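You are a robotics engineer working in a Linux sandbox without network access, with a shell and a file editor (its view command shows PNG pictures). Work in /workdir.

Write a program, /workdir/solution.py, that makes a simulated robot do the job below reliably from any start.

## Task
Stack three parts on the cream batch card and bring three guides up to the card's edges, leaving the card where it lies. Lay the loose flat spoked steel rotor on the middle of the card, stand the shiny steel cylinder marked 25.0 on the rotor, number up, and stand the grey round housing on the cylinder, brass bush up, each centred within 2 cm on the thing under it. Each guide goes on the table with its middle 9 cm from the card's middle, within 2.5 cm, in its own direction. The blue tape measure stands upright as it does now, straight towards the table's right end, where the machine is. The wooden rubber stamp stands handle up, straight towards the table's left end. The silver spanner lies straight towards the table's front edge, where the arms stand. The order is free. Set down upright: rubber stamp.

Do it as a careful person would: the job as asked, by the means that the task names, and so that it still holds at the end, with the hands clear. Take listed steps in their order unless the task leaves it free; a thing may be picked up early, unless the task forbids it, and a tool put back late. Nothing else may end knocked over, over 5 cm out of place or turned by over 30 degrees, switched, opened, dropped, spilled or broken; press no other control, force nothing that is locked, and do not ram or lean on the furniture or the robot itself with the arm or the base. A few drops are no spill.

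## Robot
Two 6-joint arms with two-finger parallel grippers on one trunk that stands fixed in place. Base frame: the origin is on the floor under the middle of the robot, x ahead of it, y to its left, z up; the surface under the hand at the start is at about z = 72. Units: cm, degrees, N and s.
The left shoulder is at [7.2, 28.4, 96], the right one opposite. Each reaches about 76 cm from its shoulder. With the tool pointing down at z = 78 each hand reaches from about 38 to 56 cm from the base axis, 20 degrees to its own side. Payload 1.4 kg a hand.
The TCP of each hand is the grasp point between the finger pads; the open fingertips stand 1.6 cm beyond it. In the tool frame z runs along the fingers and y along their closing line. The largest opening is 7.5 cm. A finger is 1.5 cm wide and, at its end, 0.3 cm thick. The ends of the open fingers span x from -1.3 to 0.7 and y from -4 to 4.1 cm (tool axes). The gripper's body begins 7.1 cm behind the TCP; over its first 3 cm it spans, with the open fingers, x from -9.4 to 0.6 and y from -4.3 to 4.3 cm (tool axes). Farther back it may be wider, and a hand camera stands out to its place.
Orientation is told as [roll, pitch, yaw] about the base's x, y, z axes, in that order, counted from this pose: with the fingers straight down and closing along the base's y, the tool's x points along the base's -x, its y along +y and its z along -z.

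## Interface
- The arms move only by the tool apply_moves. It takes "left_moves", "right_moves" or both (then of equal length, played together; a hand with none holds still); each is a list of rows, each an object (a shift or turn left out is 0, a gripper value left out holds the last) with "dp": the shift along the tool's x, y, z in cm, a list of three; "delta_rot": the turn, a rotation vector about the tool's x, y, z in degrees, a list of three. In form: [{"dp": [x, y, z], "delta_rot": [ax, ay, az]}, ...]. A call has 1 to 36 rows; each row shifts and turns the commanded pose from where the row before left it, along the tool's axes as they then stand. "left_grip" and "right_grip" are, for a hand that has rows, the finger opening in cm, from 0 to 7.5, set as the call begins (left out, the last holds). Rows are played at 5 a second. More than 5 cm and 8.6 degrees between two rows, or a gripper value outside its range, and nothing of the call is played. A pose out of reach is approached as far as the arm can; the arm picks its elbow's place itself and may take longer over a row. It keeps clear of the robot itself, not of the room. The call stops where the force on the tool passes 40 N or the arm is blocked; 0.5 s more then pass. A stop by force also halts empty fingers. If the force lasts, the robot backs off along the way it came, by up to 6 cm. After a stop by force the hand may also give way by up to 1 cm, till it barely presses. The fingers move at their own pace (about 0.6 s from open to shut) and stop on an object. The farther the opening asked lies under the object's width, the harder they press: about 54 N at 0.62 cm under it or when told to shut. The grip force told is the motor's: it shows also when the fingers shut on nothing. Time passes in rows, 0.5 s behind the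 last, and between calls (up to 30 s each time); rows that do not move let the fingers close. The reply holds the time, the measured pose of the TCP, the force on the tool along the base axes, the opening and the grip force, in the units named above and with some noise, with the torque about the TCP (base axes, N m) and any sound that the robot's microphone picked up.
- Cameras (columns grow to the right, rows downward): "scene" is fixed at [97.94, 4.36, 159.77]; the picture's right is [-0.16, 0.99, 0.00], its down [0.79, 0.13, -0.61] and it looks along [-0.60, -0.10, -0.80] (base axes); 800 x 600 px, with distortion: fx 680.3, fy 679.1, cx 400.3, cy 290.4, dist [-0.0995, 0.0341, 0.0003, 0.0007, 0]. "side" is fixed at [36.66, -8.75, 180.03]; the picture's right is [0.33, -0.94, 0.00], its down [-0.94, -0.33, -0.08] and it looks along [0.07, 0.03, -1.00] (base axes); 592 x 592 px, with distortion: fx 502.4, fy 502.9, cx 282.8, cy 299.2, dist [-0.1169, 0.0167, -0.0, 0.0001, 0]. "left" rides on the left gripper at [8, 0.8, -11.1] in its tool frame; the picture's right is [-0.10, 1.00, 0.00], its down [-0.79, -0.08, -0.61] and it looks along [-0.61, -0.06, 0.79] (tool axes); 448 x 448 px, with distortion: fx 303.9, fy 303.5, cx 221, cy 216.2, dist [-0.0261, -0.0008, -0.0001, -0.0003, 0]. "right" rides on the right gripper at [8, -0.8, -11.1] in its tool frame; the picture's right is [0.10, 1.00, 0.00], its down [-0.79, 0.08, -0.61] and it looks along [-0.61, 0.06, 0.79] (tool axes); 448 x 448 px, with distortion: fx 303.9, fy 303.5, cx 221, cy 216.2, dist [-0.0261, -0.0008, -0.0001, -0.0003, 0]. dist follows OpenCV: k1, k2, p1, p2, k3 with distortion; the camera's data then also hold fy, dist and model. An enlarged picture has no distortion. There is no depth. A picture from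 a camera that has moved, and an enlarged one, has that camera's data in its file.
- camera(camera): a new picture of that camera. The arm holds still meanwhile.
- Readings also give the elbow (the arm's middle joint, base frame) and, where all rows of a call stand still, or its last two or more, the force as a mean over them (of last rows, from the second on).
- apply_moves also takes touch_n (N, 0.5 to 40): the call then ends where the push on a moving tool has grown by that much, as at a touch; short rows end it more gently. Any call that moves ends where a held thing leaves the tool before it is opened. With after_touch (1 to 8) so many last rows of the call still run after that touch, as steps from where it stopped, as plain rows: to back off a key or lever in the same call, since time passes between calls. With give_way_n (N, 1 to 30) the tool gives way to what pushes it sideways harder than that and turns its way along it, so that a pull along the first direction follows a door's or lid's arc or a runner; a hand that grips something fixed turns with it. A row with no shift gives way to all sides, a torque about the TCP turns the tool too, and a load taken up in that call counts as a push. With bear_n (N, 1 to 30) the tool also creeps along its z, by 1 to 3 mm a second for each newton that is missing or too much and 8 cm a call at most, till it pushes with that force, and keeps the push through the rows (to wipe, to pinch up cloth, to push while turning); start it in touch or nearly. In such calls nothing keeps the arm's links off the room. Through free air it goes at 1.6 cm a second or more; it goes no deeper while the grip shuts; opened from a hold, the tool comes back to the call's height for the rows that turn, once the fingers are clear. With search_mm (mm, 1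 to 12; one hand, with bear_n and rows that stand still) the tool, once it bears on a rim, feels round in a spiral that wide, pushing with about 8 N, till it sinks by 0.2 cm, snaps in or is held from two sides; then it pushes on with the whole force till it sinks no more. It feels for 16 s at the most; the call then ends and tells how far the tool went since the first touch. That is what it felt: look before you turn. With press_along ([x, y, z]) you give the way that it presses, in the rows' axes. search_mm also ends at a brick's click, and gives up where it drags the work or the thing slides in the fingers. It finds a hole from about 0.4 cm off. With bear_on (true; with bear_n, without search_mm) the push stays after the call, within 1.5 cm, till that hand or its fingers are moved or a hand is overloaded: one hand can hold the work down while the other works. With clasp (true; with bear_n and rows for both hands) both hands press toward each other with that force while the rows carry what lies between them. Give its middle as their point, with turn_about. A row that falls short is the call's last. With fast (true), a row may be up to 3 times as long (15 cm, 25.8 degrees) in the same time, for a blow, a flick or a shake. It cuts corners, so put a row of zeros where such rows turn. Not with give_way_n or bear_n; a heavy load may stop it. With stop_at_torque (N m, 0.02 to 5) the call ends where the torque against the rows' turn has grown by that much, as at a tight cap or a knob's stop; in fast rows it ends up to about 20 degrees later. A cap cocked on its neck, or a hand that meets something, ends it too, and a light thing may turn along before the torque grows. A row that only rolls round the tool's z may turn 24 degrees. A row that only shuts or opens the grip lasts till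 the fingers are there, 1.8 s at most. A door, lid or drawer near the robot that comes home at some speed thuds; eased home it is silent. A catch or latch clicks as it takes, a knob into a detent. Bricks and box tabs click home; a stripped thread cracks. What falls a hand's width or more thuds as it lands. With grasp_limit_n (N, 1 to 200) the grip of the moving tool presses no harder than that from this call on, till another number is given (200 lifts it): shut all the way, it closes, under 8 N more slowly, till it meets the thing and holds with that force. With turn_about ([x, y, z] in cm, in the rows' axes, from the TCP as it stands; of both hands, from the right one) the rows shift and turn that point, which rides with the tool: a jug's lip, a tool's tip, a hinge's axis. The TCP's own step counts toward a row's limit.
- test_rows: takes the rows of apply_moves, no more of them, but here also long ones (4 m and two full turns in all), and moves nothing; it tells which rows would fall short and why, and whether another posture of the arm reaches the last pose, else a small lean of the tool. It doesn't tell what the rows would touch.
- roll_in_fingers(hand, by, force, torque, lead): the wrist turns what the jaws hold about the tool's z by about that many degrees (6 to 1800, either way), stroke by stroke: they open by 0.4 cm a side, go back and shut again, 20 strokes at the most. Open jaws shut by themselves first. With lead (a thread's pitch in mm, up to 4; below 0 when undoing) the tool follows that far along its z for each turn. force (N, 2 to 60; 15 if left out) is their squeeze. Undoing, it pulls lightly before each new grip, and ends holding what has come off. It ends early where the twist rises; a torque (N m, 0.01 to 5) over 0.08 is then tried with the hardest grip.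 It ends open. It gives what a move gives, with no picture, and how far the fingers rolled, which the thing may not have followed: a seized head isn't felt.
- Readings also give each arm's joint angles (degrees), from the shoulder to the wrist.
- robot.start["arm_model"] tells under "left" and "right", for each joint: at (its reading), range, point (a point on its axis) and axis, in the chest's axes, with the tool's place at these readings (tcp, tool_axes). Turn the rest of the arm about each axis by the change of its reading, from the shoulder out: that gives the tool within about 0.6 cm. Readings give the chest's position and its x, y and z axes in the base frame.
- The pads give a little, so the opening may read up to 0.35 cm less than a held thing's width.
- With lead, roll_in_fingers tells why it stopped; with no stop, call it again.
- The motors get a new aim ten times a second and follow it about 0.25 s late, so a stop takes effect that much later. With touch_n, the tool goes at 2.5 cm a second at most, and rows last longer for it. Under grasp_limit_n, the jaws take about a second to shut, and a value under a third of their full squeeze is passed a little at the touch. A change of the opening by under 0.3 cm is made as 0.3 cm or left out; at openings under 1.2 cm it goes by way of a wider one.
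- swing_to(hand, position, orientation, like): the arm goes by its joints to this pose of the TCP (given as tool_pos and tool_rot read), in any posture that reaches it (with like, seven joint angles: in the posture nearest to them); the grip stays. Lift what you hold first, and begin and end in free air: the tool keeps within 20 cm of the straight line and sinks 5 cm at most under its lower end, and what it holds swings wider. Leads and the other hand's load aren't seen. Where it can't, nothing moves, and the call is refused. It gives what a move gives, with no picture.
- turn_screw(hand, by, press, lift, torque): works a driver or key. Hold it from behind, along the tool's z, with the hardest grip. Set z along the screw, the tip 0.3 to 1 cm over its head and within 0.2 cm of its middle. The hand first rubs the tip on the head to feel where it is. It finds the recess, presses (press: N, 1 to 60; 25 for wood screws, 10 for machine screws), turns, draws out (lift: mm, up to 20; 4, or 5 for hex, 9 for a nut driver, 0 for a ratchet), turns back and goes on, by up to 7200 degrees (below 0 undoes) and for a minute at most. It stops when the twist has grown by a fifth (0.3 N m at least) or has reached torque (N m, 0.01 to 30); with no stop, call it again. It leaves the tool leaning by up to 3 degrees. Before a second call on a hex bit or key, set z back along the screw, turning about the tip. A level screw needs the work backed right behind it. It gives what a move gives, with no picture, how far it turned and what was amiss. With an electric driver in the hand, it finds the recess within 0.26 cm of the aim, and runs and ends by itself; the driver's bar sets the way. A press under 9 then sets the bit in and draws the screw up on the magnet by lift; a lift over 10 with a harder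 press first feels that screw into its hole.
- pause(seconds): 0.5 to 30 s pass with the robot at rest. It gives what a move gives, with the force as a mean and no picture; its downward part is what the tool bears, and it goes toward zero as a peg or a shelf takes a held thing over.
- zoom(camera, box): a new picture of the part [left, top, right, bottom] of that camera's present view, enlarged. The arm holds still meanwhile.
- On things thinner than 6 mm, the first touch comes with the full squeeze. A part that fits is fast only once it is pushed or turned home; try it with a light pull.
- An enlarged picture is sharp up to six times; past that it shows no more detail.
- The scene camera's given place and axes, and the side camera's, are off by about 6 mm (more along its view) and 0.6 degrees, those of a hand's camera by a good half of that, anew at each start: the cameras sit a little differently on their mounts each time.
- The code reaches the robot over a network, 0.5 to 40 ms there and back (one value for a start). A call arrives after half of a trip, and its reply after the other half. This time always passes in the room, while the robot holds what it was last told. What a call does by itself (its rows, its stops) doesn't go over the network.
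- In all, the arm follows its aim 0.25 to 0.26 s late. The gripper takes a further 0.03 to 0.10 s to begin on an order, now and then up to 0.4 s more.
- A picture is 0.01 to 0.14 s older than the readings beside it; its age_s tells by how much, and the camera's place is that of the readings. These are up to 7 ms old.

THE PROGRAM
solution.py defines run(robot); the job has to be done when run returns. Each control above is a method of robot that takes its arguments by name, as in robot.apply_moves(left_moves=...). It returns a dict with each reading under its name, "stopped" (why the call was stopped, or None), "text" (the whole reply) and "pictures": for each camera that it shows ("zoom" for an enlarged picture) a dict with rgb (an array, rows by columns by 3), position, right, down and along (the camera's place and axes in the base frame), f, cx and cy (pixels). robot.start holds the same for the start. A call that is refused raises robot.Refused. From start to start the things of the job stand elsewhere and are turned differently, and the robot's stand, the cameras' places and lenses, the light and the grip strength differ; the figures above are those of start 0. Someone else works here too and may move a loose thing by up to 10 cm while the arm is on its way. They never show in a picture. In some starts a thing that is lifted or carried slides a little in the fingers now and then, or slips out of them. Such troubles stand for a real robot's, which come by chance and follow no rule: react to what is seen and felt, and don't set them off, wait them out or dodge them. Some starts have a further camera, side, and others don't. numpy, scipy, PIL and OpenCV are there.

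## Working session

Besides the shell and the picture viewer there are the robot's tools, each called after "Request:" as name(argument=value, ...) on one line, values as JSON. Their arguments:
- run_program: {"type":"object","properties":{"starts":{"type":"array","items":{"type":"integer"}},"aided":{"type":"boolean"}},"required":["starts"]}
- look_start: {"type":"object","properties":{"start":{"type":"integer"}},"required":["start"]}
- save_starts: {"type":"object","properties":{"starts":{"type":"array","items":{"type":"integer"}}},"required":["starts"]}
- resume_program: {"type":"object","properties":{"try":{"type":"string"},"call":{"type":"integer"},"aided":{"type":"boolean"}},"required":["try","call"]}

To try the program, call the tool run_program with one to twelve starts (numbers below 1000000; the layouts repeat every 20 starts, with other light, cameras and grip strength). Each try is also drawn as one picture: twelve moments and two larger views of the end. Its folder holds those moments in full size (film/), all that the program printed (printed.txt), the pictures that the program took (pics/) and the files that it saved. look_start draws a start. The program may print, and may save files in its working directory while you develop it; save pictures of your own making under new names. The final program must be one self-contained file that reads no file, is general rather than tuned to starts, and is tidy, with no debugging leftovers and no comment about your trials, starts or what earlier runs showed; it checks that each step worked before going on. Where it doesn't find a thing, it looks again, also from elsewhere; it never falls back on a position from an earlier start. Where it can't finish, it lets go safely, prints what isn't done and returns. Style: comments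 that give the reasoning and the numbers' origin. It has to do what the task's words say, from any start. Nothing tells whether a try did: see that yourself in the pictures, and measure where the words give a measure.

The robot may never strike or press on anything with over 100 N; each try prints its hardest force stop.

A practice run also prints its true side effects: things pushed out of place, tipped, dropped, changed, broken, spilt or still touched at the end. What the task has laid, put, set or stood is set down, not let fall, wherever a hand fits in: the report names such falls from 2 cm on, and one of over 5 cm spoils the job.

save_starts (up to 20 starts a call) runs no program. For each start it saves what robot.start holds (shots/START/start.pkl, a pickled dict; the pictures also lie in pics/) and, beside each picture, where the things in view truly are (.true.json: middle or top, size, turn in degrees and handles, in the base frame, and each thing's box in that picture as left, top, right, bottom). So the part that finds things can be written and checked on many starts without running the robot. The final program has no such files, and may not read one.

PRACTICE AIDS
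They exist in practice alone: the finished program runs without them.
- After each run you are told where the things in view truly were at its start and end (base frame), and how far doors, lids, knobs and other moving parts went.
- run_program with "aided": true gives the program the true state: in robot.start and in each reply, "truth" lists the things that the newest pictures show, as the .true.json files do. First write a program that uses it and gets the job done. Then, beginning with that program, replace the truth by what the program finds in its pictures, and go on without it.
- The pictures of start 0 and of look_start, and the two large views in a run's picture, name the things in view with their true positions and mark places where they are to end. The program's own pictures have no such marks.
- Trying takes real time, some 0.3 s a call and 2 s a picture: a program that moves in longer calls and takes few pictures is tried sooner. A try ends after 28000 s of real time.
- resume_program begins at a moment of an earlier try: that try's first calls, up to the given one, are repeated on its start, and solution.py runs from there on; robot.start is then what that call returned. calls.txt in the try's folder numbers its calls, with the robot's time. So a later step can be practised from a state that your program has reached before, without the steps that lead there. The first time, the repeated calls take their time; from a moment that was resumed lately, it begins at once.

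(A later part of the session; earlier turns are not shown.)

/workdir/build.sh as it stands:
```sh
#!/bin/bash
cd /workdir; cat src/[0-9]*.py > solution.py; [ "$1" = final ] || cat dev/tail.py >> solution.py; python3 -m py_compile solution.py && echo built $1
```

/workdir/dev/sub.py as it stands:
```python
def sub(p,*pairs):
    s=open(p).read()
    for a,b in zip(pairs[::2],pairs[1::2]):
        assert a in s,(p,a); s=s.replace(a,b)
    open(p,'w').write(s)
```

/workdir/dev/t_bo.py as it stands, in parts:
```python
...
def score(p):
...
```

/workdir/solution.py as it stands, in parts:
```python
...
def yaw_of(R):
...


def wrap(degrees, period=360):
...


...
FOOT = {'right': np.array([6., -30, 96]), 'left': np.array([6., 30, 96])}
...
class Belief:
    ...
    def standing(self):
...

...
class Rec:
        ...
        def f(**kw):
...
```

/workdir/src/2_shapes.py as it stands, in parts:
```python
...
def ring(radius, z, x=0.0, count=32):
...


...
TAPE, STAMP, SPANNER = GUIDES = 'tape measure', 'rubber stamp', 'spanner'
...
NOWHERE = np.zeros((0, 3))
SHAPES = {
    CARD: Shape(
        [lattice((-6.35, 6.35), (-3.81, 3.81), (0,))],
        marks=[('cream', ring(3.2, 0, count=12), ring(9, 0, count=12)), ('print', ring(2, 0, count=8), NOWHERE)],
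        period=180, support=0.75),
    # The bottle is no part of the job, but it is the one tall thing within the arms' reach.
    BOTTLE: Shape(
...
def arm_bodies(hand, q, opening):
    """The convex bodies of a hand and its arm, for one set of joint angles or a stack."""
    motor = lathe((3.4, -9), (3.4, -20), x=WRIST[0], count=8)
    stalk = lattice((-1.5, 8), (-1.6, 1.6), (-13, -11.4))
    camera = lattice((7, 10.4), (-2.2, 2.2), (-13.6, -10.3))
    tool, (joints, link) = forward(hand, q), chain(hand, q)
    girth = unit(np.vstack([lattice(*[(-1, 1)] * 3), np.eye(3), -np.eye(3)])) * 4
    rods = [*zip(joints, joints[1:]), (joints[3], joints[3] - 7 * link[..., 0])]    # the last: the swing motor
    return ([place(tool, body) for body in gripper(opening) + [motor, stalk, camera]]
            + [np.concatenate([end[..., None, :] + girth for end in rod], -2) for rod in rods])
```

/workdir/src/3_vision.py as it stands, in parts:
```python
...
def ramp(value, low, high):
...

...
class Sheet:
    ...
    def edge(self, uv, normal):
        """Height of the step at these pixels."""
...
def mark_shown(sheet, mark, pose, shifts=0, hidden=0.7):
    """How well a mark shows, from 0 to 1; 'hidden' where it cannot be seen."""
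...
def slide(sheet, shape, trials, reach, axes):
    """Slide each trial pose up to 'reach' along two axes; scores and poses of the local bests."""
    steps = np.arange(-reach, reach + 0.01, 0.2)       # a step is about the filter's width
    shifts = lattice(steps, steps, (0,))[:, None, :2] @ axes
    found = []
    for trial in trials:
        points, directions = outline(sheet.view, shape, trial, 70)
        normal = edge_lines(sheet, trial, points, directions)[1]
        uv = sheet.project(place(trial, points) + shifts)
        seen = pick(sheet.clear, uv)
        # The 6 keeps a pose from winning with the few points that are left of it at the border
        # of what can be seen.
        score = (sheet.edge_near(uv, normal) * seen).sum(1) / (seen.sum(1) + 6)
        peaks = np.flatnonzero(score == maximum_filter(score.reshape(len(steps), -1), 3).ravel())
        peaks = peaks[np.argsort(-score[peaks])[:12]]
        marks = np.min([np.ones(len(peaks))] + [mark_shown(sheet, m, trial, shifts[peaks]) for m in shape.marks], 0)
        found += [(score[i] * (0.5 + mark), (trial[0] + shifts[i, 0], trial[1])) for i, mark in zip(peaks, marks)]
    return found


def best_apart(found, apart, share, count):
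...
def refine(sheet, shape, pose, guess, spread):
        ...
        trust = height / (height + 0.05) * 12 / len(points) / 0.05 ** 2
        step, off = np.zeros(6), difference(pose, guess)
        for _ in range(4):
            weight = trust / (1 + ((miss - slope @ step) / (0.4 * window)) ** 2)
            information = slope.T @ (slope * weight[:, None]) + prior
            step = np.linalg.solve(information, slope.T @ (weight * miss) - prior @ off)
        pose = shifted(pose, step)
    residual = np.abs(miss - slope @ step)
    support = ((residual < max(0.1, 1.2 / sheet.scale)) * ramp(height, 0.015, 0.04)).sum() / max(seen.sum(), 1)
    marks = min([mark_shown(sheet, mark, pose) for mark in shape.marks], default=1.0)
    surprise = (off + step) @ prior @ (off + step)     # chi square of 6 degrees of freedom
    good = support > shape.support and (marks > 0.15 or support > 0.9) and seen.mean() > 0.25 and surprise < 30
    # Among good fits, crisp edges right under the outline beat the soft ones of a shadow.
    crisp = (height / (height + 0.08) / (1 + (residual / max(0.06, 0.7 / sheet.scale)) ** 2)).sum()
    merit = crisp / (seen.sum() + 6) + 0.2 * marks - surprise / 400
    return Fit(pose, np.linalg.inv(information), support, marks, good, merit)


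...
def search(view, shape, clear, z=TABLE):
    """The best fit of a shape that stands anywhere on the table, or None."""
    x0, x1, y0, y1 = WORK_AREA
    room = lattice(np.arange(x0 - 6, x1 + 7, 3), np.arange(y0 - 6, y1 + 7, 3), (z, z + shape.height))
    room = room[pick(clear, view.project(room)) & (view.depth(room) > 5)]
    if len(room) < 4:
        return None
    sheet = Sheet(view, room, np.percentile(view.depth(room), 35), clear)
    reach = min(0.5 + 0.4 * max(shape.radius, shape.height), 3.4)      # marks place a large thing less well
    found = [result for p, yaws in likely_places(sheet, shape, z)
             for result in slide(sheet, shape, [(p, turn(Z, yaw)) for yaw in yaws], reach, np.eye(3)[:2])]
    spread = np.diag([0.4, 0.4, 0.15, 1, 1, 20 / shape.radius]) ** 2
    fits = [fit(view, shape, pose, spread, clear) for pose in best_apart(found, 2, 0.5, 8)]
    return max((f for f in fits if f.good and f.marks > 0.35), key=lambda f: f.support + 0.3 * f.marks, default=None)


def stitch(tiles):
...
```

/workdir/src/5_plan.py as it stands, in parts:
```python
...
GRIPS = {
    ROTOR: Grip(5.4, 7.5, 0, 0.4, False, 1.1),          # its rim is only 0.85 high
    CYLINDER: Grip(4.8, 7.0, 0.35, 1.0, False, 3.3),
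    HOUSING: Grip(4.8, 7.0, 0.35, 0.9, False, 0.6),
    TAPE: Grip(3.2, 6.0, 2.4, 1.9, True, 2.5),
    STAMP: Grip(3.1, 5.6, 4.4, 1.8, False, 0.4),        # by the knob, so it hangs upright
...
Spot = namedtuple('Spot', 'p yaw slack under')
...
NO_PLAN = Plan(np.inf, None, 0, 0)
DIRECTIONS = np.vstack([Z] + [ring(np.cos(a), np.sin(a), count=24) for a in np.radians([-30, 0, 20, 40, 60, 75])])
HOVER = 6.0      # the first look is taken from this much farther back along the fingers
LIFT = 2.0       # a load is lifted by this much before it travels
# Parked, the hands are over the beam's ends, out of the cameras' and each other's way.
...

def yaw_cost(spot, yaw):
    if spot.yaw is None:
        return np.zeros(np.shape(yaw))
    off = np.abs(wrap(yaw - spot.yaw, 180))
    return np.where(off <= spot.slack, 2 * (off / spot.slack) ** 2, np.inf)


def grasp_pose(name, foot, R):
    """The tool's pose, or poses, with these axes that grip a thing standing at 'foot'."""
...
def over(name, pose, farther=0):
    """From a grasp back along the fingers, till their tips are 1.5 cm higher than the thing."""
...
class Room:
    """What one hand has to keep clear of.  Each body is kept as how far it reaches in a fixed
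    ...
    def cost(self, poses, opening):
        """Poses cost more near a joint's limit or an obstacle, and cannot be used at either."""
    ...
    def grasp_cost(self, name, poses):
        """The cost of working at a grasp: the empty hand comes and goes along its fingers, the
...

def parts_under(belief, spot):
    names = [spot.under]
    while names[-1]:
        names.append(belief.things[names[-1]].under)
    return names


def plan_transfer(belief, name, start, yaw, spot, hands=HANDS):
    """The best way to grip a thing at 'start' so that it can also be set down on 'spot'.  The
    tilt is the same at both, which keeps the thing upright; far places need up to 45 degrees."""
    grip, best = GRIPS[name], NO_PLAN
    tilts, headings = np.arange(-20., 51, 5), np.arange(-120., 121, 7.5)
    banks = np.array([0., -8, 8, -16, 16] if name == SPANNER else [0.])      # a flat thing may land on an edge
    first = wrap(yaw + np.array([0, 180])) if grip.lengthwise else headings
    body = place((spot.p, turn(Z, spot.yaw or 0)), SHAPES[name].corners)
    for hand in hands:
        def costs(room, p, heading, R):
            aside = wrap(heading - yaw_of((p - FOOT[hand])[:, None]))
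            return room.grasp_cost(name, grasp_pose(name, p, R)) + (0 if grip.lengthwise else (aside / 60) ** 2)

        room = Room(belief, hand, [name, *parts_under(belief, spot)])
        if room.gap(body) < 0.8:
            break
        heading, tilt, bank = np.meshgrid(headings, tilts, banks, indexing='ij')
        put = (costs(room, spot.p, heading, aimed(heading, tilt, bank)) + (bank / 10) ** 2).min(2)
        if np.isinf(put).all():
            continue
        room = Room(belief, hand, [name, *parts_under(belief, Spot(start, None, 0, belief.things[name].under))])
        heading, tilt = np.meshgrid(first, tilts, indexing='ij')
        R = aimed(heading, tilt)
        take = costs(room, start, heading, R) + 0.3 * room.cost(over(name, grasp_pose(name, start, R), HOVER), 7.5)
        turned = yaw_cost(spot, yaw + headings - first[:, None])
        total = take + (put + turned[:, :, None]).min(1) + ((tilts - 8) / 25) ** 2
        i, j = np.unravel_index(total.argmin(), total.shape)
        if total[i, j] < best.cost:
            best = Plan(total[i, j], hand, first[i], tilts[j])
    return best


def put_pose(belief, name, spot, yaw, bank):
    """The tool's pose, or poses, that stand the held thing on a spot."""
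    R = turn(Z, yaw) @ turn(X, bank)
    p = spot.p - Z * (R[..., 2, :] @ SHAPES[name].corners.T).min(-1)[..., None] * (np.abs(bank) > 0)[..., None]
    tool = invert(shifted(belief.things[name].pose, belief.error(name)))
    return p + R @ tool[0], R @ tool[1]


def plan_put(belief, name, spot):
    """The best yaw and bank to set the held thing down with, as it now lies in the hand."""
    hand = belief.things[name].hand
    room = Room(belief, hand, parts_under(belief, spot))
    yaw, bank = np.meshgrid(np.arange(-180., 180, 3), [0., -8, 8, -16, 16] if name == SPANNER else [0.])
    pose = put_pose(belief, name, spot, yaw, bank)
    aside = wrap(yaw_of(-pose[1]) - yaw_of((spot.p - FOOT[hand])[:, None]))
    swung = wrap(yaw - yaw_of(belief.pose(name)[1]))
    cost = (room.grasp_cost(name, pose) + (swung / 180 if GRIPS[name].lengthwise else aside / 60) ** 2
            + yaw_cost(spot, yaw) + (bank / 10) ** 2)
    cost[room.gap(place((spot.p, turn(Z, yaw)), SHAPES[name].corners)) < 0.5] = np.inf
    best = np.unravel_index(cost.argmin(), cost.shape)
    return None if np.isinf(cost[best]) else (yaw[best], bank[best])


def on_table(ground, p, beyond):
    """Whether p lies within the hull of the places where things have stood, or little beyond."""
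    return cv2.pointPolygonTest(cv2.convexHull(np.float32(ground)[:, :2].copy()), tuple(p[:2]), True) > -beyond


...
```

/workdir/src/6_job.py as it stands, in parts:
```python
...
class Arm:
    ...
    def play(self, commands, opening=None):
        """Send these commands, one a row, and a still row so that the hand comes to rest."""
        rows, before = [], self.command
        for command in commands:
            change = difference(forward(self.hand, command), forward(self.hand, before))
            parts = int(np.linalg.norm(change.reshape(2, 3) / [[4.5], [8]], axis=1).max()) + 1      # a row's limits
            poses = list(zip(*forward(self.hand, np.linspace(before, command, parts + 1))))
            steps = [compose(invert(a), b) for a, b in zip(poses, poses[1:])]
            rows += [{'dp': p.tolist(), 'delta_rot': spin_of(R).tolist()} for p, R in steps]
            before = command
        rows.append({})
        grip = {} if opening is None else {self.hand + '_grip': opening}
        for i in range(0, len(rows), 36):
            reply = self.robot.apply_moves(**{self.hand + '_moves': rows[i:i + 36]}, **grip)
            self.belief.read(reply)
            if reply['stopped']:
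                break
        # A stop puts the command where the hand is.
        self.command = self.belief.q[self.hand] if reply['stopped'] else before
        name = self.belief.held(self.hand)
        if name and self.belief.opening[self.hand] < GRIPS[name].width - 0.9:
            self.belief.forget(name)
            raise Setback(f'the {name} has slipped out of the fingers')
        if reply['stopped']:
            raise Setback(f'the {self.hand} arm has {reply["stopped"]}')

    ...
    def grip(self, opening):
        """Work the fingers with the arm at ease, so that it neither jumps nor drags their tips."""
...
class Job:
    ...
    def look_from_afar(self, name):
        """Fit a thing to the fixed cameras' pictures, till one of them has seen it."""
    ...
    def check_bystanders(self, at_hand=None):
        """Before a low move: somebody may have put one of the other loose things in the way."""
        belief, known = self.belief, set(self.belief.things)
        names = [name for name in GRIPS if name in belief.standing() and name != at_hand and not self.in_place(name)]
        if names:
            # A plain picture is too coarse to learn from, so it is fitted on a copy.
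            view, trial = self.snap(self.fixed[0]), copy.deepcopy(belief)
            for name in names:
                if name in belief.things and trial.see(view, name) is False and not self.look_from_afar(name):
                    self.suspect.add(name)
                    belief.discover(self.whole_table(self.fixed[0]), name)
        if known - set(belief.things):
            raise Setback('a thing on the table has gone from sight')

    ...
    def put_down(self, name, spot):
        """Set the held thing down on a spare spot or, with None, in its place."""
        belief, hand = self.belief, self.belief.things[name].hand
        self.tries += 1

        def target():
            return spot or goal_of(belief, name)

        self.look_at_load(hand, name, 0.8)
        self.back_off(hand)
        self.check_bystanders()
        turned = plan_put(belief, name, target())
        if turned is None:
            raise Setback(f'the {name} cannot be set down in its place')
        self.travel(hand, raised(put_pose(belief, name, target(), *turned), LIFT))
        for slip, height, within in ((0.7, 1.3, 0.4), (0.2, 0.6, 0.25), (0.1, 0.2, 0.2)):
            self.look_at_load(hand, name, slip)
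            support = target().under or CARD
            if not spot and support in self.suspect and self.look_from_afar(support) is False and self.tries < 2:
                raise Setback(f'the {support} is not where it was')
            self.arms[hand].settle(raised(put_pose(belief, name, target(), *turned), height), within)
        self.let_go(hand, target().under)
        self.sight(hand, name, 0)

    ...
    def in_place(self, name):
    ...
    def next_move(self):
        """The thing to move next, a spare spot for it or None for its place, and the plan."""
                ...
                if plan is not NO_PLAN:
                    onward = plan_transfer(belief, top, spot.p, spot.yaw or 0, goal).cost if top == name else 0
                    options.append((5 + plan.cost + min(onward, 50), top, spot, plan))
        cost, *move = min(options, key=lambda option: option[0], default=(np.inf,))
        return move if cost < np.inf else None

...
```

```bash
cd /workdir; ./build.sh final; cp solution.py /tmp/before.py; cd dev; python3 - <<'E'
from sub import sub
sub('../src/2_shapes.py',
"""        marks=[('cream', ring(3.2, 0, count=12), ring(9, 0, count=12)), ('print', ring(2, 0, count=8), NOWHERE)],
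""","""        marks=[('cream', ring(3.2, 0, count=12), ring(9, 0, count=12)),
               ('print', ring(2, 0, count=8), NOWHERE)],
""",
"""    rods = [*zip(joints, joints[1:]), (joints[3], joints[3] - 7 * link[..., 0])]    # the last: the swing motor
""","""    # Upper arm, forearm, wrist link, and the swing motor that stands out from the last.
    rods = [*zip(joints, joints[1:]), (joints[3], joints[3] - 7 * link[..., 0])]
""")
sub('../src/3_vision.py',
"""        marks = np.min([np.ones(len(peaks))] + [mark_shown(sheet, m, trial, shifts[peaks]) for m in shape.marks], 0)
        found += [(score[i] * (0.5 + mark), (trial[0] + shifts[i, 0], trial[1])) for i, mark in zip(peaks, marks)]
""","""        marks = np.min([np.ones(len(peaks))]
                       + [mark_shown(sheet, m, trial, shifts[peaks]) for m in shape.marks], 0)
        found += [(score[i] * (0.5 + mark), (trial[0] + shifts[i, 0], trial[1]))
                  for i, mark in zip(peaks, marks)]
""",
"""    support = ((residual < max(0.1, 1.2 / sheet.scale)) * ramp(height, 0.015, 0.04)).sum() / max(seen.sum(), 1)
""","""    matched = (residual < max(0.1, 1.2 / sheet.scale)) * ramp(height, 0.015, 0.04)
    support = matched.sum() / max(seen.sum(), 1)
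""",
"""    good = support > shape.support and (marks > 0.15 or support > 0.9) and seen.mean() > 0.25 and surprise < 30
""","""    good = (support > shape.support and (marks > 0.15 or support > 0.9)
            and seen.mean() > 0.25 and surprise < 30)
""",
"""    return max((f for f in fits if f.good and f.marks > 0.35), key=lambda f: f.support + 0.3 * f.marks, default=None)
""","""    return max((f for f in fits if f.good and f.marks > 0.35),
               key=lambda f: f.support + 0.3 * f.marks, default=None)
""")
sub('../src/5_plan.py',
"""DIRECTIONS = np.vstack([Z] + [ring(np.cos(a), np.sin(a), count=24) for a in np.radians([-30, 0, 20, 40, 60, 75])])
""","""DIRECTIONS = np.vstack([Z] + [ring(np.cos(a), np.sin(a), count=24)
                              for a in np.radians([-30, 0, 20, 40, 60, 75])])
""",
"""def yaw_cost(spot, yaw):
""","""def banks_for(name):
    \"\"\"The sideways leans that a thing may be set down with: a flat one may land on an edge.\"\"\"
    return np.array([0., -8, 8, -16, 16] if name == SPANNER else [0.])


def yaw_cost(spot, yaw):
""",
"""    banks = np.array([0., -8, 8, -16, 16] if name == SPANNER else [0.])      # a flat thing may land on an edge
""","",
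"""np.meshgrid(headings, tilts, banks, indexing='ij')""","""np.meshgrid(headings, tilts, banks_for(name), indexing='ij')""",
"""np.meshgrid(np.arange(-180., 180, 3), [0., -8, 8, -16, 16] if name == SPANNER else [0.])""",
"""np.meshgrid(np.arange(-180., 180, 3), banks_for(name))""",
"""            aside = wrap(heading - yaw_of((p - FOOT[hand])[:, None]))
            return room.grasp_cost(name, grasp_pose(name, p, R)) + (0 if grip.lengthwise else (aside / 60) ** 2)
""","""            aside = 0 if grip.lengthwise else wrap(heading - yaw_of((p - FOOT[hand])[:, None]))
            return room.grasp_cost(name, grasp_pose(name, p, R)) + (aside / 60) ** 2
""",
"""def parts_under(belief, spot):
    names = [spot.under]
""","""def and_below(belief, name):
    \"\"\"A part of the stack and those under it, down to None for the table.\"\"\"
    names = [name]
""",
"""[name, *parts_under(belief, spot)]""","""[name, *and_below(belief, spot.under)]""",
"""[name, *parts_under(belief, Spot(start, None, 0, belief.things[name].under))]""","""and_below(belief, name)""",
"""Room(belief, hand, parts_under(belief, spot))""","""Room(belief, hand, and_below(belief, spot.under))""",
"""        take = costs(room, start, heading, R) + 0.3 * room.cost(over(name, grasp_pose(name, start, R), HOVER), 7.5)
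""","""        hover = over(name, grasp_pose(name, start, R), HOVER)
        take = costs(room, start, heading, R) + 0.3 * room.cost(hover, 7.5)
""",
"""    p = spot.p - Z * (R[..., 2, :] @ SHAPES[name].corners.T).min(-1)[..., None] * (np.abs(bank) > 0)[..., None]
""","""    lowest = (R[..., 2, :] @ SHAPES[name].corners.T).min(-1) * (np.abs(bank) > 0)
    p = spot.p - Z * lowest[..., None]
""",
"""    return cv2.pointPolygonTest(cv2.convexHull(np.float32(ground)[:, :2].copy()), tuple(p[:2]), True) > -beyond
""","""    hull = cv2.convexHull(np.float32(ground)[:, :2].copy())
    return cv2.pointPolygonTest(hull, tuple(p[:2]), True) > -beyond
""")
sub('../src/6_job.py',
"""            parts = int(np.linalg.norm(change.reshape(2, 3) / [[4.5], [8]], axis=1).max()) + 1      # a row's limits
""","""            # A row may shift by 5 cm and turn by 8.6 degrees at most.
            parts = int(np.linalg.norm(change.reshape(2, 3) / [[4.5], [8]], axis=1).max()) + 1
""",
"""        names = [name for name in GRIPS if name in belief.standing() and name != at_hand and not self.in_place(name)]
""","""        names = [name for name in GRIPS
                 if name in belief.standing() and name != at_hand and not self.in_place(name)]
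""",
"""            if not spot and support in self.suspect and self.look_from_afar(support) is False and self.tries < 2:
""","""            if (not spot and support in self.suspect and self.look_from_afar(support) is False
                    and self.tries < 2):
""",
"""                    onward = plan_transfer(belief, top, spot.p, spot.yaw or 0, goal).cost if top == name else 0
                    options.append((5 + plan.cost + min(onward, 50), top, spot, plan))
""","""                    cost = 5 + plan.cost
                    if top == name:
                        cost += min(plan_transfer(belief, top, spot.p, spot.yaw or 0, goal).cost, 50)
                    options.append((cost, top, spot, plan))
""")
E
cd ..; awk 'length>110 {print FILENAME":"FNR": "$0}' src/*.py; grep -n parts_under src/*.py dev/*.py; ./build.sh; ls dev; ls runs | tail -3
```

```text
built final
built
a.png
b.png
bottle.png
cal.py
cal2.py
calfit.pkl
cat.py
common.py
cyl.png
ev.sh
fric.py
geo.py
geo2.py
lag.py
lib0.py
m0.png
m1.png
m2.png
m3.png
m4.png
mont.py
o1.txt
o2.txt
p_cal.py
p_data.py
p_fric.py
p_shape.py
replay.py
rotor.png
s0.png
scene_tiles.png
scenecal.pkl
shape.py
side_tiles.png
span.png
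stamp.png
sub.py
summ.py
t.py
t_b.py
t_bo.py
t_cal.py
t_card.py
t_dbg.py
t_find.py
t_fing.py
t_lean.py
t_opt.py
t_plan.py
t_route.py
t_s.py
t_search.py
t_shape.py
t_slide.py
t_why.py
tail.py
tape.png
016_start87
016_start96
017_start86
```

```bash
cd /workdir; ./build.sh final; tail -5 solution.py; wc -l solution.py; ls runs/017_start86 runs/017_start86/film; cat dev/summ.py | head -40
```

```text
built final
        print('Not in place: ' + ', '.join(undone) if undone else 'All six things are in place.')


def run(robot):
    Job(robot).run()
1628 solution.py
runs/017_start86:
calls.txt
film
film.png
log.txt
pics
printed.txt
rec.pkl
solution.py

runs/017_start86/film:
00_0s.png
01_43s.png
02_70s.png
03_90s.png
04_114s.png
05_140s.png
06_158s.png
07_181s.png
08_208s.png
09_247s.png
10_297s.png
11_355s.png
import pickle, json, glob, sys
import numpy as np
for s in map(int,sys.argv[1:]):
    d=pickle.load(open(f'shots/{s}/start.pkl','rb'))
    th={}
    for f in glob.glob(f'shots/{s}/pics/*.true.json'):
        for t in json.load(open(f))['things']:
            th[t['name']]=t
    print('==',s,list(d['pictures']), d['left_tool_pos'],d['left_tool_rot'],d['right_tool_pos'],d['right_tool_rot'],d['chest position'],d['chest axes'][0], d['arm_model']['left']['point'][0], d['arm_model']['right']['point'][0])
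    p=d['pictures']['scene']; print('   scene',p['position'],p['along'],p['f'],p['rgb'].shape)
    for n,t in sorted(th.items()):
        if 'size' in t and n!='brass bush': print('   %-24s'%n,t.get('centre',t.get('top')),t['size'],t['yaw'],t.get('tilt'))
```

Request:
run_program(starts=[100,101,102,103,104,105,106,107,108,109])

```text
start 100: the program ran to its end; ended at 315 s after 199 calls; force stops 0; side effects: none; picture: runs/018_start100/film.png
truly, at the start (base frame, cm): rotor middle [47.5, -26.4, 72.6], turned 21.0 degrees; batch card middle [63.8, -24.7, 72.0], turned -90.0 degrees; setting master middle [44.5, -11.9, 73.2], turned -33.0 degrees; tall housing middle [55.0, -42.2, 73.5], turned -90.0 degrees; tape measure middle [47.6, -36.1, 75.3], turned 0.0 degrees; stores table top [47.0, 0.0, 72.0], turned -90.0 degrees; rubber stamp middle [36.1, 13.8, 75.9], turned 0.0 degrees; spanner middle [35.4, -13.8, 72.4], turned -90.0 degrees; parts scale tare button middle [34.4, 30.3, 73.9], slid to -0.0 (shut 0.0, open 0.2); machine cleaner bottle middle [61.0, 17.7, 83.2], turned -150.0 degrees; brass bush middle [55.0, -42.2, 74.3], turned -90.0 degrees; machine cleaner bottle trigger middle [63.7, 19.3, 90.0], turned to -0.0 degrees (shut 0.0, open 20.0); parts scale middle [43.0, 35.8, 72.9], turned -90.0 degrees
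truly, at the end (base frame, cm): rotor middle [64.1, -24.8, 72.6], turned 70.0 degrees; batch card middle [63.9, -24.7, 72.0], turned -90.0 degrees; setting master middle [64.1, -24.8, 74.5], turned -50.0 degrees; tall housing middle [64.2, -24.8, 77.2], turned -74.0 degrees; tape measure middle [64.1, -33.8, 75.3], turned 4.0 degrees; stores table top [47.0, 0.0, 72.0], turned -90.0 degrees; rubber stamp middle [63.8, -16.0, 75.9], turned -11.0 degrees; spanner middle [55.0, -25.0, 72.4], turned -89.0 degrees; parts scale tare button middle [34.4, 30.3, 73.9], slid to -0.0 (shut 0.0, open 0.2); parts scale middle [43.0, 35.8, 72.9], turned -90.0 degrees
truly, parts that move: parts scale tare button slides from 0 (shut) to 2 (open) mm: -0 at the start, -0 to -0 on the way, -0 at the end; machine cleaner bottle trigger turns from 0 (shut) to 20 (open) degrees: -0 at the start, -0 to -0 on the way, -0 at the end
All six things are in place.

start 101: the program ran to its end; ended at 296 s after 188 calls; force stops 0; side effects: none; picture: runs/018_start101/film.png
truly, at the start (base frame, cm): rotor middle [41.2, -19.3, 72.6], turned 119.0 degrees; batch card middle [55.6, -5.7, 72.0], turned -90.0 degrees; setting master middle [45.7, 2.0, 73.2], turned 9.0 degrees; tall housing middle [55.0, -37.0, 73.5], turned -90.0 degrees; tape measure middle [44.0, -33.2, 75.3], turned 0.0 degrees; stores table top [47.0, 0.0, 72.0], turned -90.0 degrees; rubber stamp middle [38.3, 26.1, 75.9], turned 0.0 degrees; spanner middle [28.7, -6.5, 72.4], turned -90.0 degrees; brass bush middle [55.0, -37.0, 74.3], turned -90.0 degrees; parts scale tare button middle [34.4, 35.5, 73.9], slid to -0.0 (shut 0.0, open 0.2); machine cleaner bottle middle [61.0, 23.0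, 83.2], turned -150.0 degrees; machine cleaner bottle trigger middle [63.7, 24.5, 90.0], turned to -0.0 degrees (shut 0.0, open 20.0)
truly, at the end (base frame, cm): rotor middle [55.8, -5.6, 72.6], turned 132.0 degrees; batch card middle [55.8, -5.9, 72.0], turned -90.0 degrees; setting master middle [55.9, -5.7, 74.5], turned -2.0 degrees; tall housing middle [55.8, -5.6, 77.2], turned -70.0 degrees; tape measure middle [55.8, -14.7, 75.3], turned 0.0 degrees; stores table top [47.0, 0.0, 72.0], turned -90.0 degrees; rubber stamp middle [55.5, 3.2, 75.9], turned 0.0 degrees; spanner middle [46.9, -5.9, 72.4], turned -89.0 degrees; parts scale tare button middle [34.4, 35.5, 73.9], slid to -0.0 (shut 0.0, open 0.2); parts scale middle [43.0, 41.0, 72.9], turned -90.0 degrees
truly, parts that move: parts scale tare button slides from 0 (shut) to 2 (open) mm: -0 at the start, -0 to -0 on the way, -0 at the end; machine cleaner bottle trigger turns from 0 (shut) to 20 (open) degrees: -0 at the start, -0 to -0 on the way, -0 at the end
All six things are in place.

start 102: the program ran to its end; ended at 307 s after 195 calls; force stops 0; side effects: none; picture: runs/018_start102/film.png
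truly, at the start (base frame, cm): rotor middle [50.6, -15.8, 72.6], turned 112.0 degrees; batch card middle [52.4, -1.0, 72.0], turned -90.0 degrees; setting master middle [41.5, 10.5, 73.2], turned -76.0 degrees; tall housing middle [60.0, -30.1, 73.5], turned -90.0 degrees; tape measure middle [46.4, -28.5, 75.3], turned 0.0 degrees; stores table top [52.0, 5.0, 72.0], turned -90.0 degrees; rubber stamp middle [61.7, 22.1, 75.9], turned 0.0 degrees; spanner middle [36.9, -14.6, 72.4], turned -90.0 degrees; brass bush middle [60.0, -30.1, 74.3], turned -90.0 degrees; parts scale tare button middle [39.4, 42.4, 73.9], slid to -0.0 (shut 0.0, open 0.2); machine cleaner bottle middle [66.0, 29.9, 83.2], turned -150.0 degrees; machine cleaner bottle trigger middle [68.7, 31.4, 90.0], turned to -0.0 degrees (shut 0.0, open 20.0)
truly, at the end (base frame, cm): rotor middle [52.1, -1.3, 72.6], turned 128.0 degrees; batch card middle [52.5, -1.1, 72.0], turned -90.0 degrees; setting master middle [52.2, -1.3, 74.5], turned -94.0 degrees; tall housing middle [52.0, -1.4, 77.2], turned -81.0 degrees; tape measure middle [52.4, -10.0, 75.3], turned 0.0 degrees; stores table top [52.0, 5.0, 72.0], turned -90.0 degrees; rubber stamp middle [52.5, 8.3, 75.9], turned -3.0 degrees; spanner middle [43.6, -1.0, 72.4], turned -88.0 degrees; parts scale tare button middle [39.4, 42.4, 73.9], slid to -0.0 (shut 0.0, open 0.2); parts scale middle [48.0, 47.9, 72.9], turned -90.0 degrees
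truly, parts that move: parts scale tare button slides from 0 (shut) to 2 (open) mm: -0 at the start, -0 to -0 on the way, -0 at the end; machine cleaner bottle trigger turns from 0 (shut) to 20 (open) degrees: -0 at the start, -0 to -0 on the way, -0 at the end
All six things are in place.

start 103: the program ran to its end; ended at 350 s after 231 calls; force stops 0; side effects: none; picture: runs/018_start103/film.png
truly, at the start (base frame, cm): rotor middle [45.6, -10.4, 72.6], turned 132.0 degrees; batch card middle [66.3, -7.3, 72.0], turned -90.0 degrees; setting master middle [36.7, -0.7, 73.2], turned -141.0 degrees; tall housing middle [60.0, -32.5, 73.5], turned -90.0 degrees; tape measure middle [51.9, -28.4, 75.3], turned 0.0 degrees; stores table top [52.0, 5.0, 72.0], turned -90.0 degrees; rubber stamp middle [59.8, 13.7, 75.9], turned 0.0 degrees; spanner middle [33.8, -18.8, 72.4], turned -90.0 degrees; brass bush middle [60.0, -32.5, 74.3], turned -90.0 degrees; parts scale tare button middle [39.4, 40.0, 73.9], slid to -0.0 (shut 0.0, open 0.2)
truly, at the end (base frame, cm): rotor middle [66.4, -7.5, 72.6], turned 136.0 degrees; batch card middle [66.3, -7.3, 72.0], turned -90.0 degrees; setting master middle [66.7, -7.5, 74.5], turned -162.0 degrees; tall housing middle [66.6, -7.7, 77.2], turned -25.0 degrees; tape measure middle [66.3, -16.3, 75.3], turned 6.0 degrees; stores table top [52.0, 5.0, 72.0], turned -90.0 degrees; rubber stamp middle [66.1, 1.7, 75.9], turned -1.0 degrees; spanner middle [57.4, -7.4, 72.4], turned -90.0 degrees; parts scale tare button middle [39.4, 40.0, 73.9], slid to -0.0 (shut 0.0, open 0.2); parts scale middle [48.0, 45.5, 72.9], turned -90.0 degrees
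truly, parts that move: parts scale tare button slides from 0 (shut) to 2 (open) mm: -0 at the start, -0 to -0 on the way, -0 at the end; machine cleaner bottle trigger turns from 0 (shut) to 20 (open) degrees: -0 at the start, -0 to -0 on the way, -0 at the end
Setback: the cylinder is not where it was
All six things are in place.

start 104: the program ran to its end; ended at 313 s after 195 calls; force stops 0; side effects: none; picture: runs/018_start104/film.png
truly, at the start (base frame, cm): rotor middle [34.8, -26.7, 72.6], turned 178.0 degrees; batch card middle [59.3, -22.0, 72.0], turned -90.0 degrees; setting master middle [42.2, -3.7, 73.2], turned -110.0 degrees; tall housing middle [55.0, -36.1, 73.5], turned -90.0 degrees; tape measure middle [48.3, -30.9, 75.3], turned 0.0 degrees; stores table top [47.0, 0.0, 72.0], turned -90.0 degrees; rubber stamp middle [33.7, 10.9, 75.9], turned 0.0 degrees; spanner middle [28.9, -1.7, 72.4], turned -90.0 degrees; brass bush middle [55.0, -36.1, 74.3], turned -90.0 degrees; parts scale tare button middle [34.4, 36.4, 73.9], slid to -0.0 (shut 0.0, open 0.2); machine cleaner bottle middle [61.0, 23.8, 83.2], turned -150.0 degrees
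truly, at the end (base frame, cm): rotor middle [59.1, -22.1, 72.6], turned -173.0 degrees; batch card middle [59.4, -22.1, 72.0], turned -90.0 degrees; setting master middle [59.4, -22.1, 74.5], turned -138.0 degrees; tall housing middle [59.2, -22.2, 77.2], turned -60.0 degrees; tape measure middle [59.2, -31.1, 75.3], turned 0.0 degrees; stores table top [47.0, 0.0, 72.0], turned -90.0 degrees; rubber stamp middle [59.4, -13.3, 75.9], turned -3.0 degrees; spanner middle [50.6, -22.0, 72.4], turned -89.0 degrees; parts scale tare button middle [34.4, 36.4, 73.9], slid to -0.0 (shut 0.0, open 0.2); parts scale middle [43.0, 41.9, 72.9], turned -90.0 degrees; brass bush middle [59.2, -22.2, 78.0], turned -60.0 degrees
truly, parts that move: parts scale tare button slides from 0 (shut) to 2 (open) mm: -0 at the start, -0 to -0 on the way, -0 at the end; machine cleaner bottle trigger turns from 0 (shut) to 20 (open) degrees: -0 at the start, -0 to -0 on the way, -0 at the end
All six things are in place.

start 105: the program ran to its end; ended at 343 s after 225 calls; force stops 0; side effects: none; picture: runs/018_start105/film.png
truly, at the start (base frame, cm): rotor middle [36.0, -15.2, 72.6], turned -38.0 degrees; batch card middle [58.2, -10.7, 72.0], turned -90.0 degrees; setting master middle [41.8, 2.5, 73.2], turned 74.0 degrees; tall housing middle [55.1, -25.0, 73.5], turned -90.0 degrees; tape measure middle [41.0, -39.3, 75.3], turned 0.0 degrees; stores table top [52.0, 0.0, 72.0], turned -90.0 degrees; rubber stamp middle [52.2, 13.6, 75.9], turned 0.0 degrees; spanner middle [33.8, 8.2, 72.4], turned -90.0 degrees; brass bush middle [55.1, -25.0, 74.3], turned -90.0 degrees; machine cleaner bottle middle [61.1, 35.0, 83.2], turned -150.0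 degrees; machine cleaner bottle trigger middle [63.8, 36.6, 90.0], turned to -0.0 degrees (shut 0.0, open 20.0); parts scale tare button middle [34.5, 47.5, 73.9], slid to -0.0 (shut 0.0, open 0.2)
truly, at the end (base frame, cm): rotor middle [58.1, -10.8, 72.6], turned -49.0 degrees; batch card middle [58.2, -10.7, 72.0], turned -90.0 degrees; setting master middle [58.0, -10.8, 74.5], turned -27.0 degrees; tall housing middle [57.9, -10.9, 77.2], turned -78.0 degrees; tape measure middle [58.0, -19.7, 75.3], turned 0.0 degrees; stores table top [52.0, 0.0, 72.0], turned -90.0 degrees; rubber stamp middle [58.2, -1.8, 75.9], turned 0.0 degrees; spanner middle [49.3, -10.9, 72.4], turned -89.0 degrees; parts scale tare button middle [34.5, 47.5, 73.9], slid to -0.0 (shut 0.0, open 0.2); parts scale middle [43.1, 53.0, 72.9], turned -90.0 degrees; machine cleaner bottle middle [61.1, 35.0, 83.2], turned -150.0 degrees; machine cleaner bottle trigger middle [63.8, 36.6, 90.0], turned to -0.0 degrees (shut 0.0, open 20.0)
truly, parts that move: machine cleaner bottle trigger turns from 0 (shut) to 20 (open) degrees: -0 at the start, -0 to -0 on the way, -0 at the end; parts scale tare button slides from 0 (shut) to 2 (open) mm: -0 at the start, -0 to -0 on the way, -0 at the end
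Setback: the cylinder has slipped out of the fingers
All six things are in place.

start 106: the program ran to its end; ended at 322 s after 213 calls; force stops 0; side effects: none; picture: runs/018_start106/film.png
truly, at the start (base frame, cm): rotor middle [33.8, -8.1, 72.6], turned -93.0 degrees; batch card middle [44.1, 3.6, 72.0], turned -90.0 degrees; setting master middle [33.9, 14.5, 73.2], turned 160.0 degrees; tall housing middle [50.0, -28.9, 73.5], turned -90.0 degrees; tape measure middle [41.1, -35.0, 75.3], turned 0.0 degrees; stores table top [42.0, 5.0, 72.0], turned -90.0 degrees; rubber stamp middle [31.4, 27.0, 75.9], turned 0.0 degrees; spanner middle [25.7, 8.2, 72.4], turned -90.0 degrees; brass bush middle [50.0, -28.9, 74.3], turned -90.0 degrees; machine cleaner bottle middle [56.0, 31.1, 83.2], turned -150.0 degrees; machine cleaner bottle trigger middle [58.7, 32.6, 90.0], turned to -0.0 degrees (shut 0.0, open 20.0); parts scale tare button middle [29.4, 43.6, 73.9], slid to -0.0 (shut 0.0, open 0.2); parts scale middle [38.0, 49.1, 72.9], turned -90.0 degrees
truly, at the end (base frame, cm): rotor middle [43.8, 3.9, 72.6], turned -73.0 degrees; batch card middle [44.1, 3.4, 72.0], turned -90.0 degrees; setting master middle [43.9, 3.9, 74.5], turned 155.0 degrees; tall housing middle [43.6, 3.8, 77.2], turned -44.0 degrees; tape measure middle [43.9, -5.7, 75.3], turned 0.0 degrees; stores table top [42.0, 5.0, 72.0], turned -90.0 degrees; rubber stamp middle [43.8, 12.4, 75.9], turned -1.0 degrees; spanner middle [35.0, 3.4, 72.4], turned -89.0 degrees; parts scale tare button middle [29.4, 43.6, 73.9], slid to -0.0 (shut 0.0, open 0.2); parts scale middle [38.0, 49.1, 72.9], turned -90.0 degrees; machine cleaner bottle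 trigger middle [58.7, 32.6, 90.0], turned to -0.0 degrees (shut 0.0, open 20.0); machine cleaner bottle middle [56.0, 31.1, 83.2], turned -150.0 degrees
truly, parts that move: machine cleaner bottle trigger turns from 0 (shut) to 20 (open) degrees: -0 at the start, -0 to -0 on the way, -0 at the end; parts scale tare button slides from 0 (shut) to 2 (open) mm: -0 at the start, -0 to -0 on the way, -0 at the end
Setback: the cylinder is not where it was
All six things are in place.

start 107: the program ran to its end; ended at 324 s after 221 calls; force stops 0; side effects: none; picture: runs/018_start107/film.png
truly, at the start (base frame, cm): rotor middle [31.7, -36.0, 72.6], turned 131.0 degrees; batch card middle [56.5, -27.7, 72.0], turned -90.0 degrees; setting master middle [35.5, 4.8, 73.2], turned 76.0 degrees; tall housing middle [55.0, -41.6, 73.5], turned -90.0 degrees; tape measure middle [45.5, -38.0, 75.3], turned 0.0 degrees; stores table top [47.0, 0.0, 72.0], turned -90.0 degrees; rubber stamp middle [49.6, 15.8, 75.9], turned 0.0 degrees; spanner middle [44.1, -21.9, 72.4], turned -90.0 degrees; brass bush middle [55.0, -41.6, 74.3], turned -90.0 degrees; parts scale tare button middle [34.4, 30.9, 73.9], slid to -0.0 (shut 0.0, open 0.2); machine cleaner bottle middle [61.0, 18.4, 83.2], turned -150.0 degrees; machine cleaner bottle trigger middle [63.7, 19.9, 90.0], turned to -0.0 degrees (shut 0.0, open 20.0); parts scale middle [43.0, 36.4, 72.9], turned -90.0 degrees
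truly, at the end (base frame, cm): rotor middle [56.3, -27.7, 72.6], turned 180.0 degrees; batch card middle [56.5, -27.7, 72.0], turned -90.0 degrees; setting master middle [56.3, -27.7, 74.5], turned -6.0 degrees; tall housing middle [56.3, -27.6, 77.2], turned -71.0 degrees; tape measure middle [56.6, -36.7, 75.3], turned 1.0 degrees; stores table top [47.0, 0.0, 72.0], turned -90.0 degrees; rubber stamp middle [56.6, -18.7, 75.9], turned -7.0 degrees; spanner middle [47.5, -27.8, 72.4], turned -89.0 degrees; parts scale tare button middle [34.4, 30.9, 73.9], slid to -0.0 (shut 0.0, open 0.2); parts scale middle [43.0, 36.4, 72.9], turned -90.0 degrees; brass bush middle [56.3, -27.6, 78.0], turned -71.0 degrees
truly, parts that move: parts scale tare button slides from 0 (shut) to 2 (open) mm: -0 at the start, -0 to -0 on the way, -0 at the end; machine cleaner bottle trigger turns from 0 (shut) to 20 (open) degrees: -0 at the start, -0 to -0 on the way, -0 at the end
Setback: the cylinder has slipped out of the fingers
All six things are in place.

start 108: the program ran to its end; ended at 304 s after 194 calls; force stops 0; side effects: none; picture: runs/018_start108/film.png
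truly, at the start (base frame, cm): rotor middle [39.0, -27.9, 72.6], turned 163.0 degrees; batch card middle [54.1, -6.7, 72.0], turned -90.0 degrees; setting master middle [37.6, -3.7, 73.2], turned -31.0 degrees; tall housing middle [55.0, -35.7, 73.5], turned -90.0 degrees; tape measure middle [44.7, -35.7, 75.3], turned 0.0 degrees; stores table top [47.0, 5.0, 72.0], turned -90.0 degrees; rubber stamp middle [45.0, 3.4, 75.9], turned 0.0 degrees; spanner middle [31.2, -5.3, 72.4], turned -90.0 degrees; brass bush middle [55.0, -35.7, 74.3], turned -90.0 degrees; parts scale tare button middle [34.4, 36.8, 73.9], slid to -0.0 (shut 0.0, open 0.2); machine cleaner bottle middle [61.0, 24.2, 83.2], turned -150.0 degrees; machine cleaner bottle trigger middle [63.7, 25.7, 90.0], turned to -0.0 degrees (shut 0.0, open 20.0)
truly, at the end (base frame, cm): rotor middle [53.8, -6.9, 72.6], turned -135.0 degrees; batch card middle [54.1, -6.7, 72.0], turned -90.0 degrees; setting master middle [54.0, -6.8, 74.5], turned -33.0 degrees; tall housing middle [53.9, -6.8, 77.2], turned -35.0 degrees; tape measure middle [54.2, -15.6, 75.3], turned 0.0 degrees; stores table top [47.0, 5.0, 72.0], turned -90.0 degrees; rubber stamp middle [54.2, 2.2, 75.9], turned 0.0 degrees; spanner middle [45.3, -6.5, 72.4], turned -89.0 degrees; parts scale tare button middle [34.4, 36.8, 73.9], slid to -0.0 (shut 0.0, open 0.2); parts scale middle [43.0, 42.3, 72.9], turned -90.0 degrees
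truly, parts that move: parts scale tare button slides from 0 (shut) to 2 (open) mm: -0 at the start, -0 to -0 on the way, -0 at the end; machine cleaner bottle trigger turns from 0 (shut) to 20 (open) degrees: -0 at the start, -0 to -0 on the way, -0 at the end
All six things are in place.

start 109: the program ran to its end; ended at 300 s after 197 calls; force stops 0; side effects: none; picture: runs/018_start109/film.png
truly, at the start (base frame, cm): rotor middle [41.4, -40.0, 72.6], turned -141.0 degrees; batch card middle [57.5, -24.2, 72.0], turned -90.0 degrees; setting master middle [40.8, -16.1, 73.2], turned 166.0 degrees; tall housing middle [55.0, -41.4, 73.5], turned -90.0 degrees; tape measure middle [48.6, -30.8, 75.3], turned 0.0 degrees; stores table top [47.0, 0.0, 72.0], turned -90.0 degrees; rubber stamp middle [42.0, 16.2, 75.9], turned 0.0 degrees; spanner middle [28.5, -11.4, 72.4], turned -90.0 degrees; brass bush middle [55.0, -41.4, 74.3], turned -90.0 degrees; parts scale tare button middle [34.4, 31.1, 73.9], slid to -0.0 (shut 0.0, open 0.2); machine cleaner bottle middle [61.0, 18.6, 83.2], turned -150.0 degrees; machine cleaner bottle trigger middle [63.7, 20.1, 90.0], turned to -0.0 degrees (shut 0.0, open 20.0)
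truly, at the end (base frame, cm): rotor middle [57.4, -24.3, 72.6], turned -105.0 degrees; batch card middle [57.5, -24.1, 72.0], turned -90.0 degrees; setting master middle [57.4, -24.2, 74.5], turned 151.0 degrees; tall housing middle [57.5, -24.2, 77.2], turned -70.0 degrees; tape measure middle [57.4, -32.9, 75.3], turned 0.0 degrees; stores table top [47.0, 0.0, 72.0], turned -90.0 degrees; rubber stamp middle [57.6, -15.1, 75.9], turned -3.0 degrees; spanner middle [48.9, -23.9, 72.4], turned -90.0 degrees; parts scale tare button middle [34.4, 31.1, 73.9], slid to -0.0 (shut 0.0, open 0.2); parts scale middle [43.0, 36.6, 72.9], turned -90.0 degrees; brass bush middle [57.5, -24.2, 78.0], turned -70.0 degrees
truly, parts that move: parts scale tare button slides from 0 (shut) to 2 (open) mm: -0 at the start, -0 to -0 on the way, -0 at the end; machine cleaner bottle trigger turns from 0 (shut) to 20 (open) degrees: -0 at the start, -0 to -0 on the way, -0 at the end
All six things are in place.
```

```bash
cd /workdir; cat > dev/meas.py <<'E'
import sys, numpy as np
# rows: start, card start xy, then end xy of rotor, card, cylinder, housing, tape, stamp, spanner
for line in sys.stdin:
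    v=[float(x) for x in line.split()]
    if not v: continue
    s=int(v[0]); c0,ro,ca,cy,ho,ta,st,sp=np.array(v[1:]).reshape(-1,2); n=np.linalg.norm
    print(s,'card moved %.1f | rotor %.1f cyl %.1f housing %.1f | tape %.1f stamp %.1f spanner %.1f'%(n(ca-c0),n(ro-ca),n(cy-ro),n(ho-cy),n(ta-ca-[0,-9]),n(st-ca-[0,9]),n(sp-ca-[-9,0])))
E
python3 dev/meas.py <<'E'
100 63.8 -24.7 64.1 -24.8 63.9 -24.7 64.1 -24.8 64.2 -24.8 64.1 -33.8 63.8 -16.0 55.0 -25.0
101 55.6 -5.7 55.8 -5.6 55.8 -5.9 55.9 -5.7 55.8 -5.6 55.8 -14.7 55.5 3.2 46.9 -5.9
102 52.4 -1.0 52.1 -1.3 52.5 -1.1 52.2 -1.3 52.0 -1.4 52.4 -10.0 52.5 8.3 43.6 -1.0
103 66.3 -7.3 66.4 -7.5 66.3 -7.3 66.7 -7.5 66.6 -7.7 66.3 -16.3 66.1 1.7 57.4 -7.4
104 59.3 -22.0 59.1 -22.1 59.4 -22.1 59.4 -22.1 59.2 -22.2 59.2 -31.1 59.4 -13.3 50.6 -22.0
105 58.2 -10.7 58.1 -10.8 58.2 -10.7 58.0 -10.8 57.9 -10.9 58.0 -19.7 58.2 -1.8 49.3 -10.9
106 44.1 3.6 43.8 3.9 44.1 3.4 43.9 3.9 43.6 3.8 43.9 -5.7 43.8 12.4 35.0 3.4
107 56.5 -27.7 56.3 -27.7 56.5 -27.7 56.3 -27.7 56.3 -27.6 56.6 -36.7 56.6 -18.7 47.5 -27.8
108 54.1 -6.7 53.8 -6.9 54.1 -6.7 54.0 -6.8 53.9 -6.8 54.2 -15.6 54.2 2.2 45.3 -6.5
109 57.5 -24.2 57.4 -24.3 57.5 -24.1 57.4 -24.2 57.5 -24.2 57.4 -32.9 57.6 -15.1 48.9 -23.9
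E
cmp solution.py runs/018_start100/solution.py && echo same; head -5 runs/018_start105/calls.txt | cut -c1-200; grep -n -i -E "slip|left the|thud|sound|stopped" runs/018_start10[57]/calls.txt | cut -c1-220 | head
```

```text
100 card moved 0.1 | rotor 0.2 cyl 0.0 housing 0.1 | tape 0.2 stamp 0.3 spanner 0.3
101 card moved 0.3 | rotor 0.3 cyl 0.1 housing 0.1 | tape 0.2 stamp 0.3 spanner 0.1
102 card moved 0.1 | rotor 0.4 cyl 0.1 housing 0.2 | tape 0.1 stamp 0.4 spanner 0.1
103 card moved 0.0 | rotor 0.2 cyl 0.3 housing 0.2 | tape 0.0 stamp 0.2 spanner 0.1
104 card moved 0.1 | rotor 0.3 cyl 0.3 housing 0.2 | tape 0.2 stamp 0.2 spanner 0.2
105 card moved 0.0 | rotor 0.1 cyl 0.1 housing 0.1 | tape 0.2 stamp 0.1 spanner 0.2
106 card moved 0.2 | rotor 0.6 cyl 0.1 housing 0.3 | tape 0.2 stamp 0.3 spanner 0.1
107 card moved 0.0 | rotor 0.2 cyl 0.0 housing 0.1 | tape 0.1 stamp 0.1 spanner 0.1
108 card moved 0.0 | rotor 0.4 cyl 0.2 housing 0.1 | tape 0.1 stamp 0.1 spanner 0.3
109 card moved 0.1 | rotor 0.2 cyl 0.1 housing 0.1 | tape 0.2 stamp 0.1 spanner 0.4
same
1 3.2 s apply_moves
2 7.4 s apply_moves
3 7.4 s zoom
4 7.5 s zoom
5 7.5 s zoom
```

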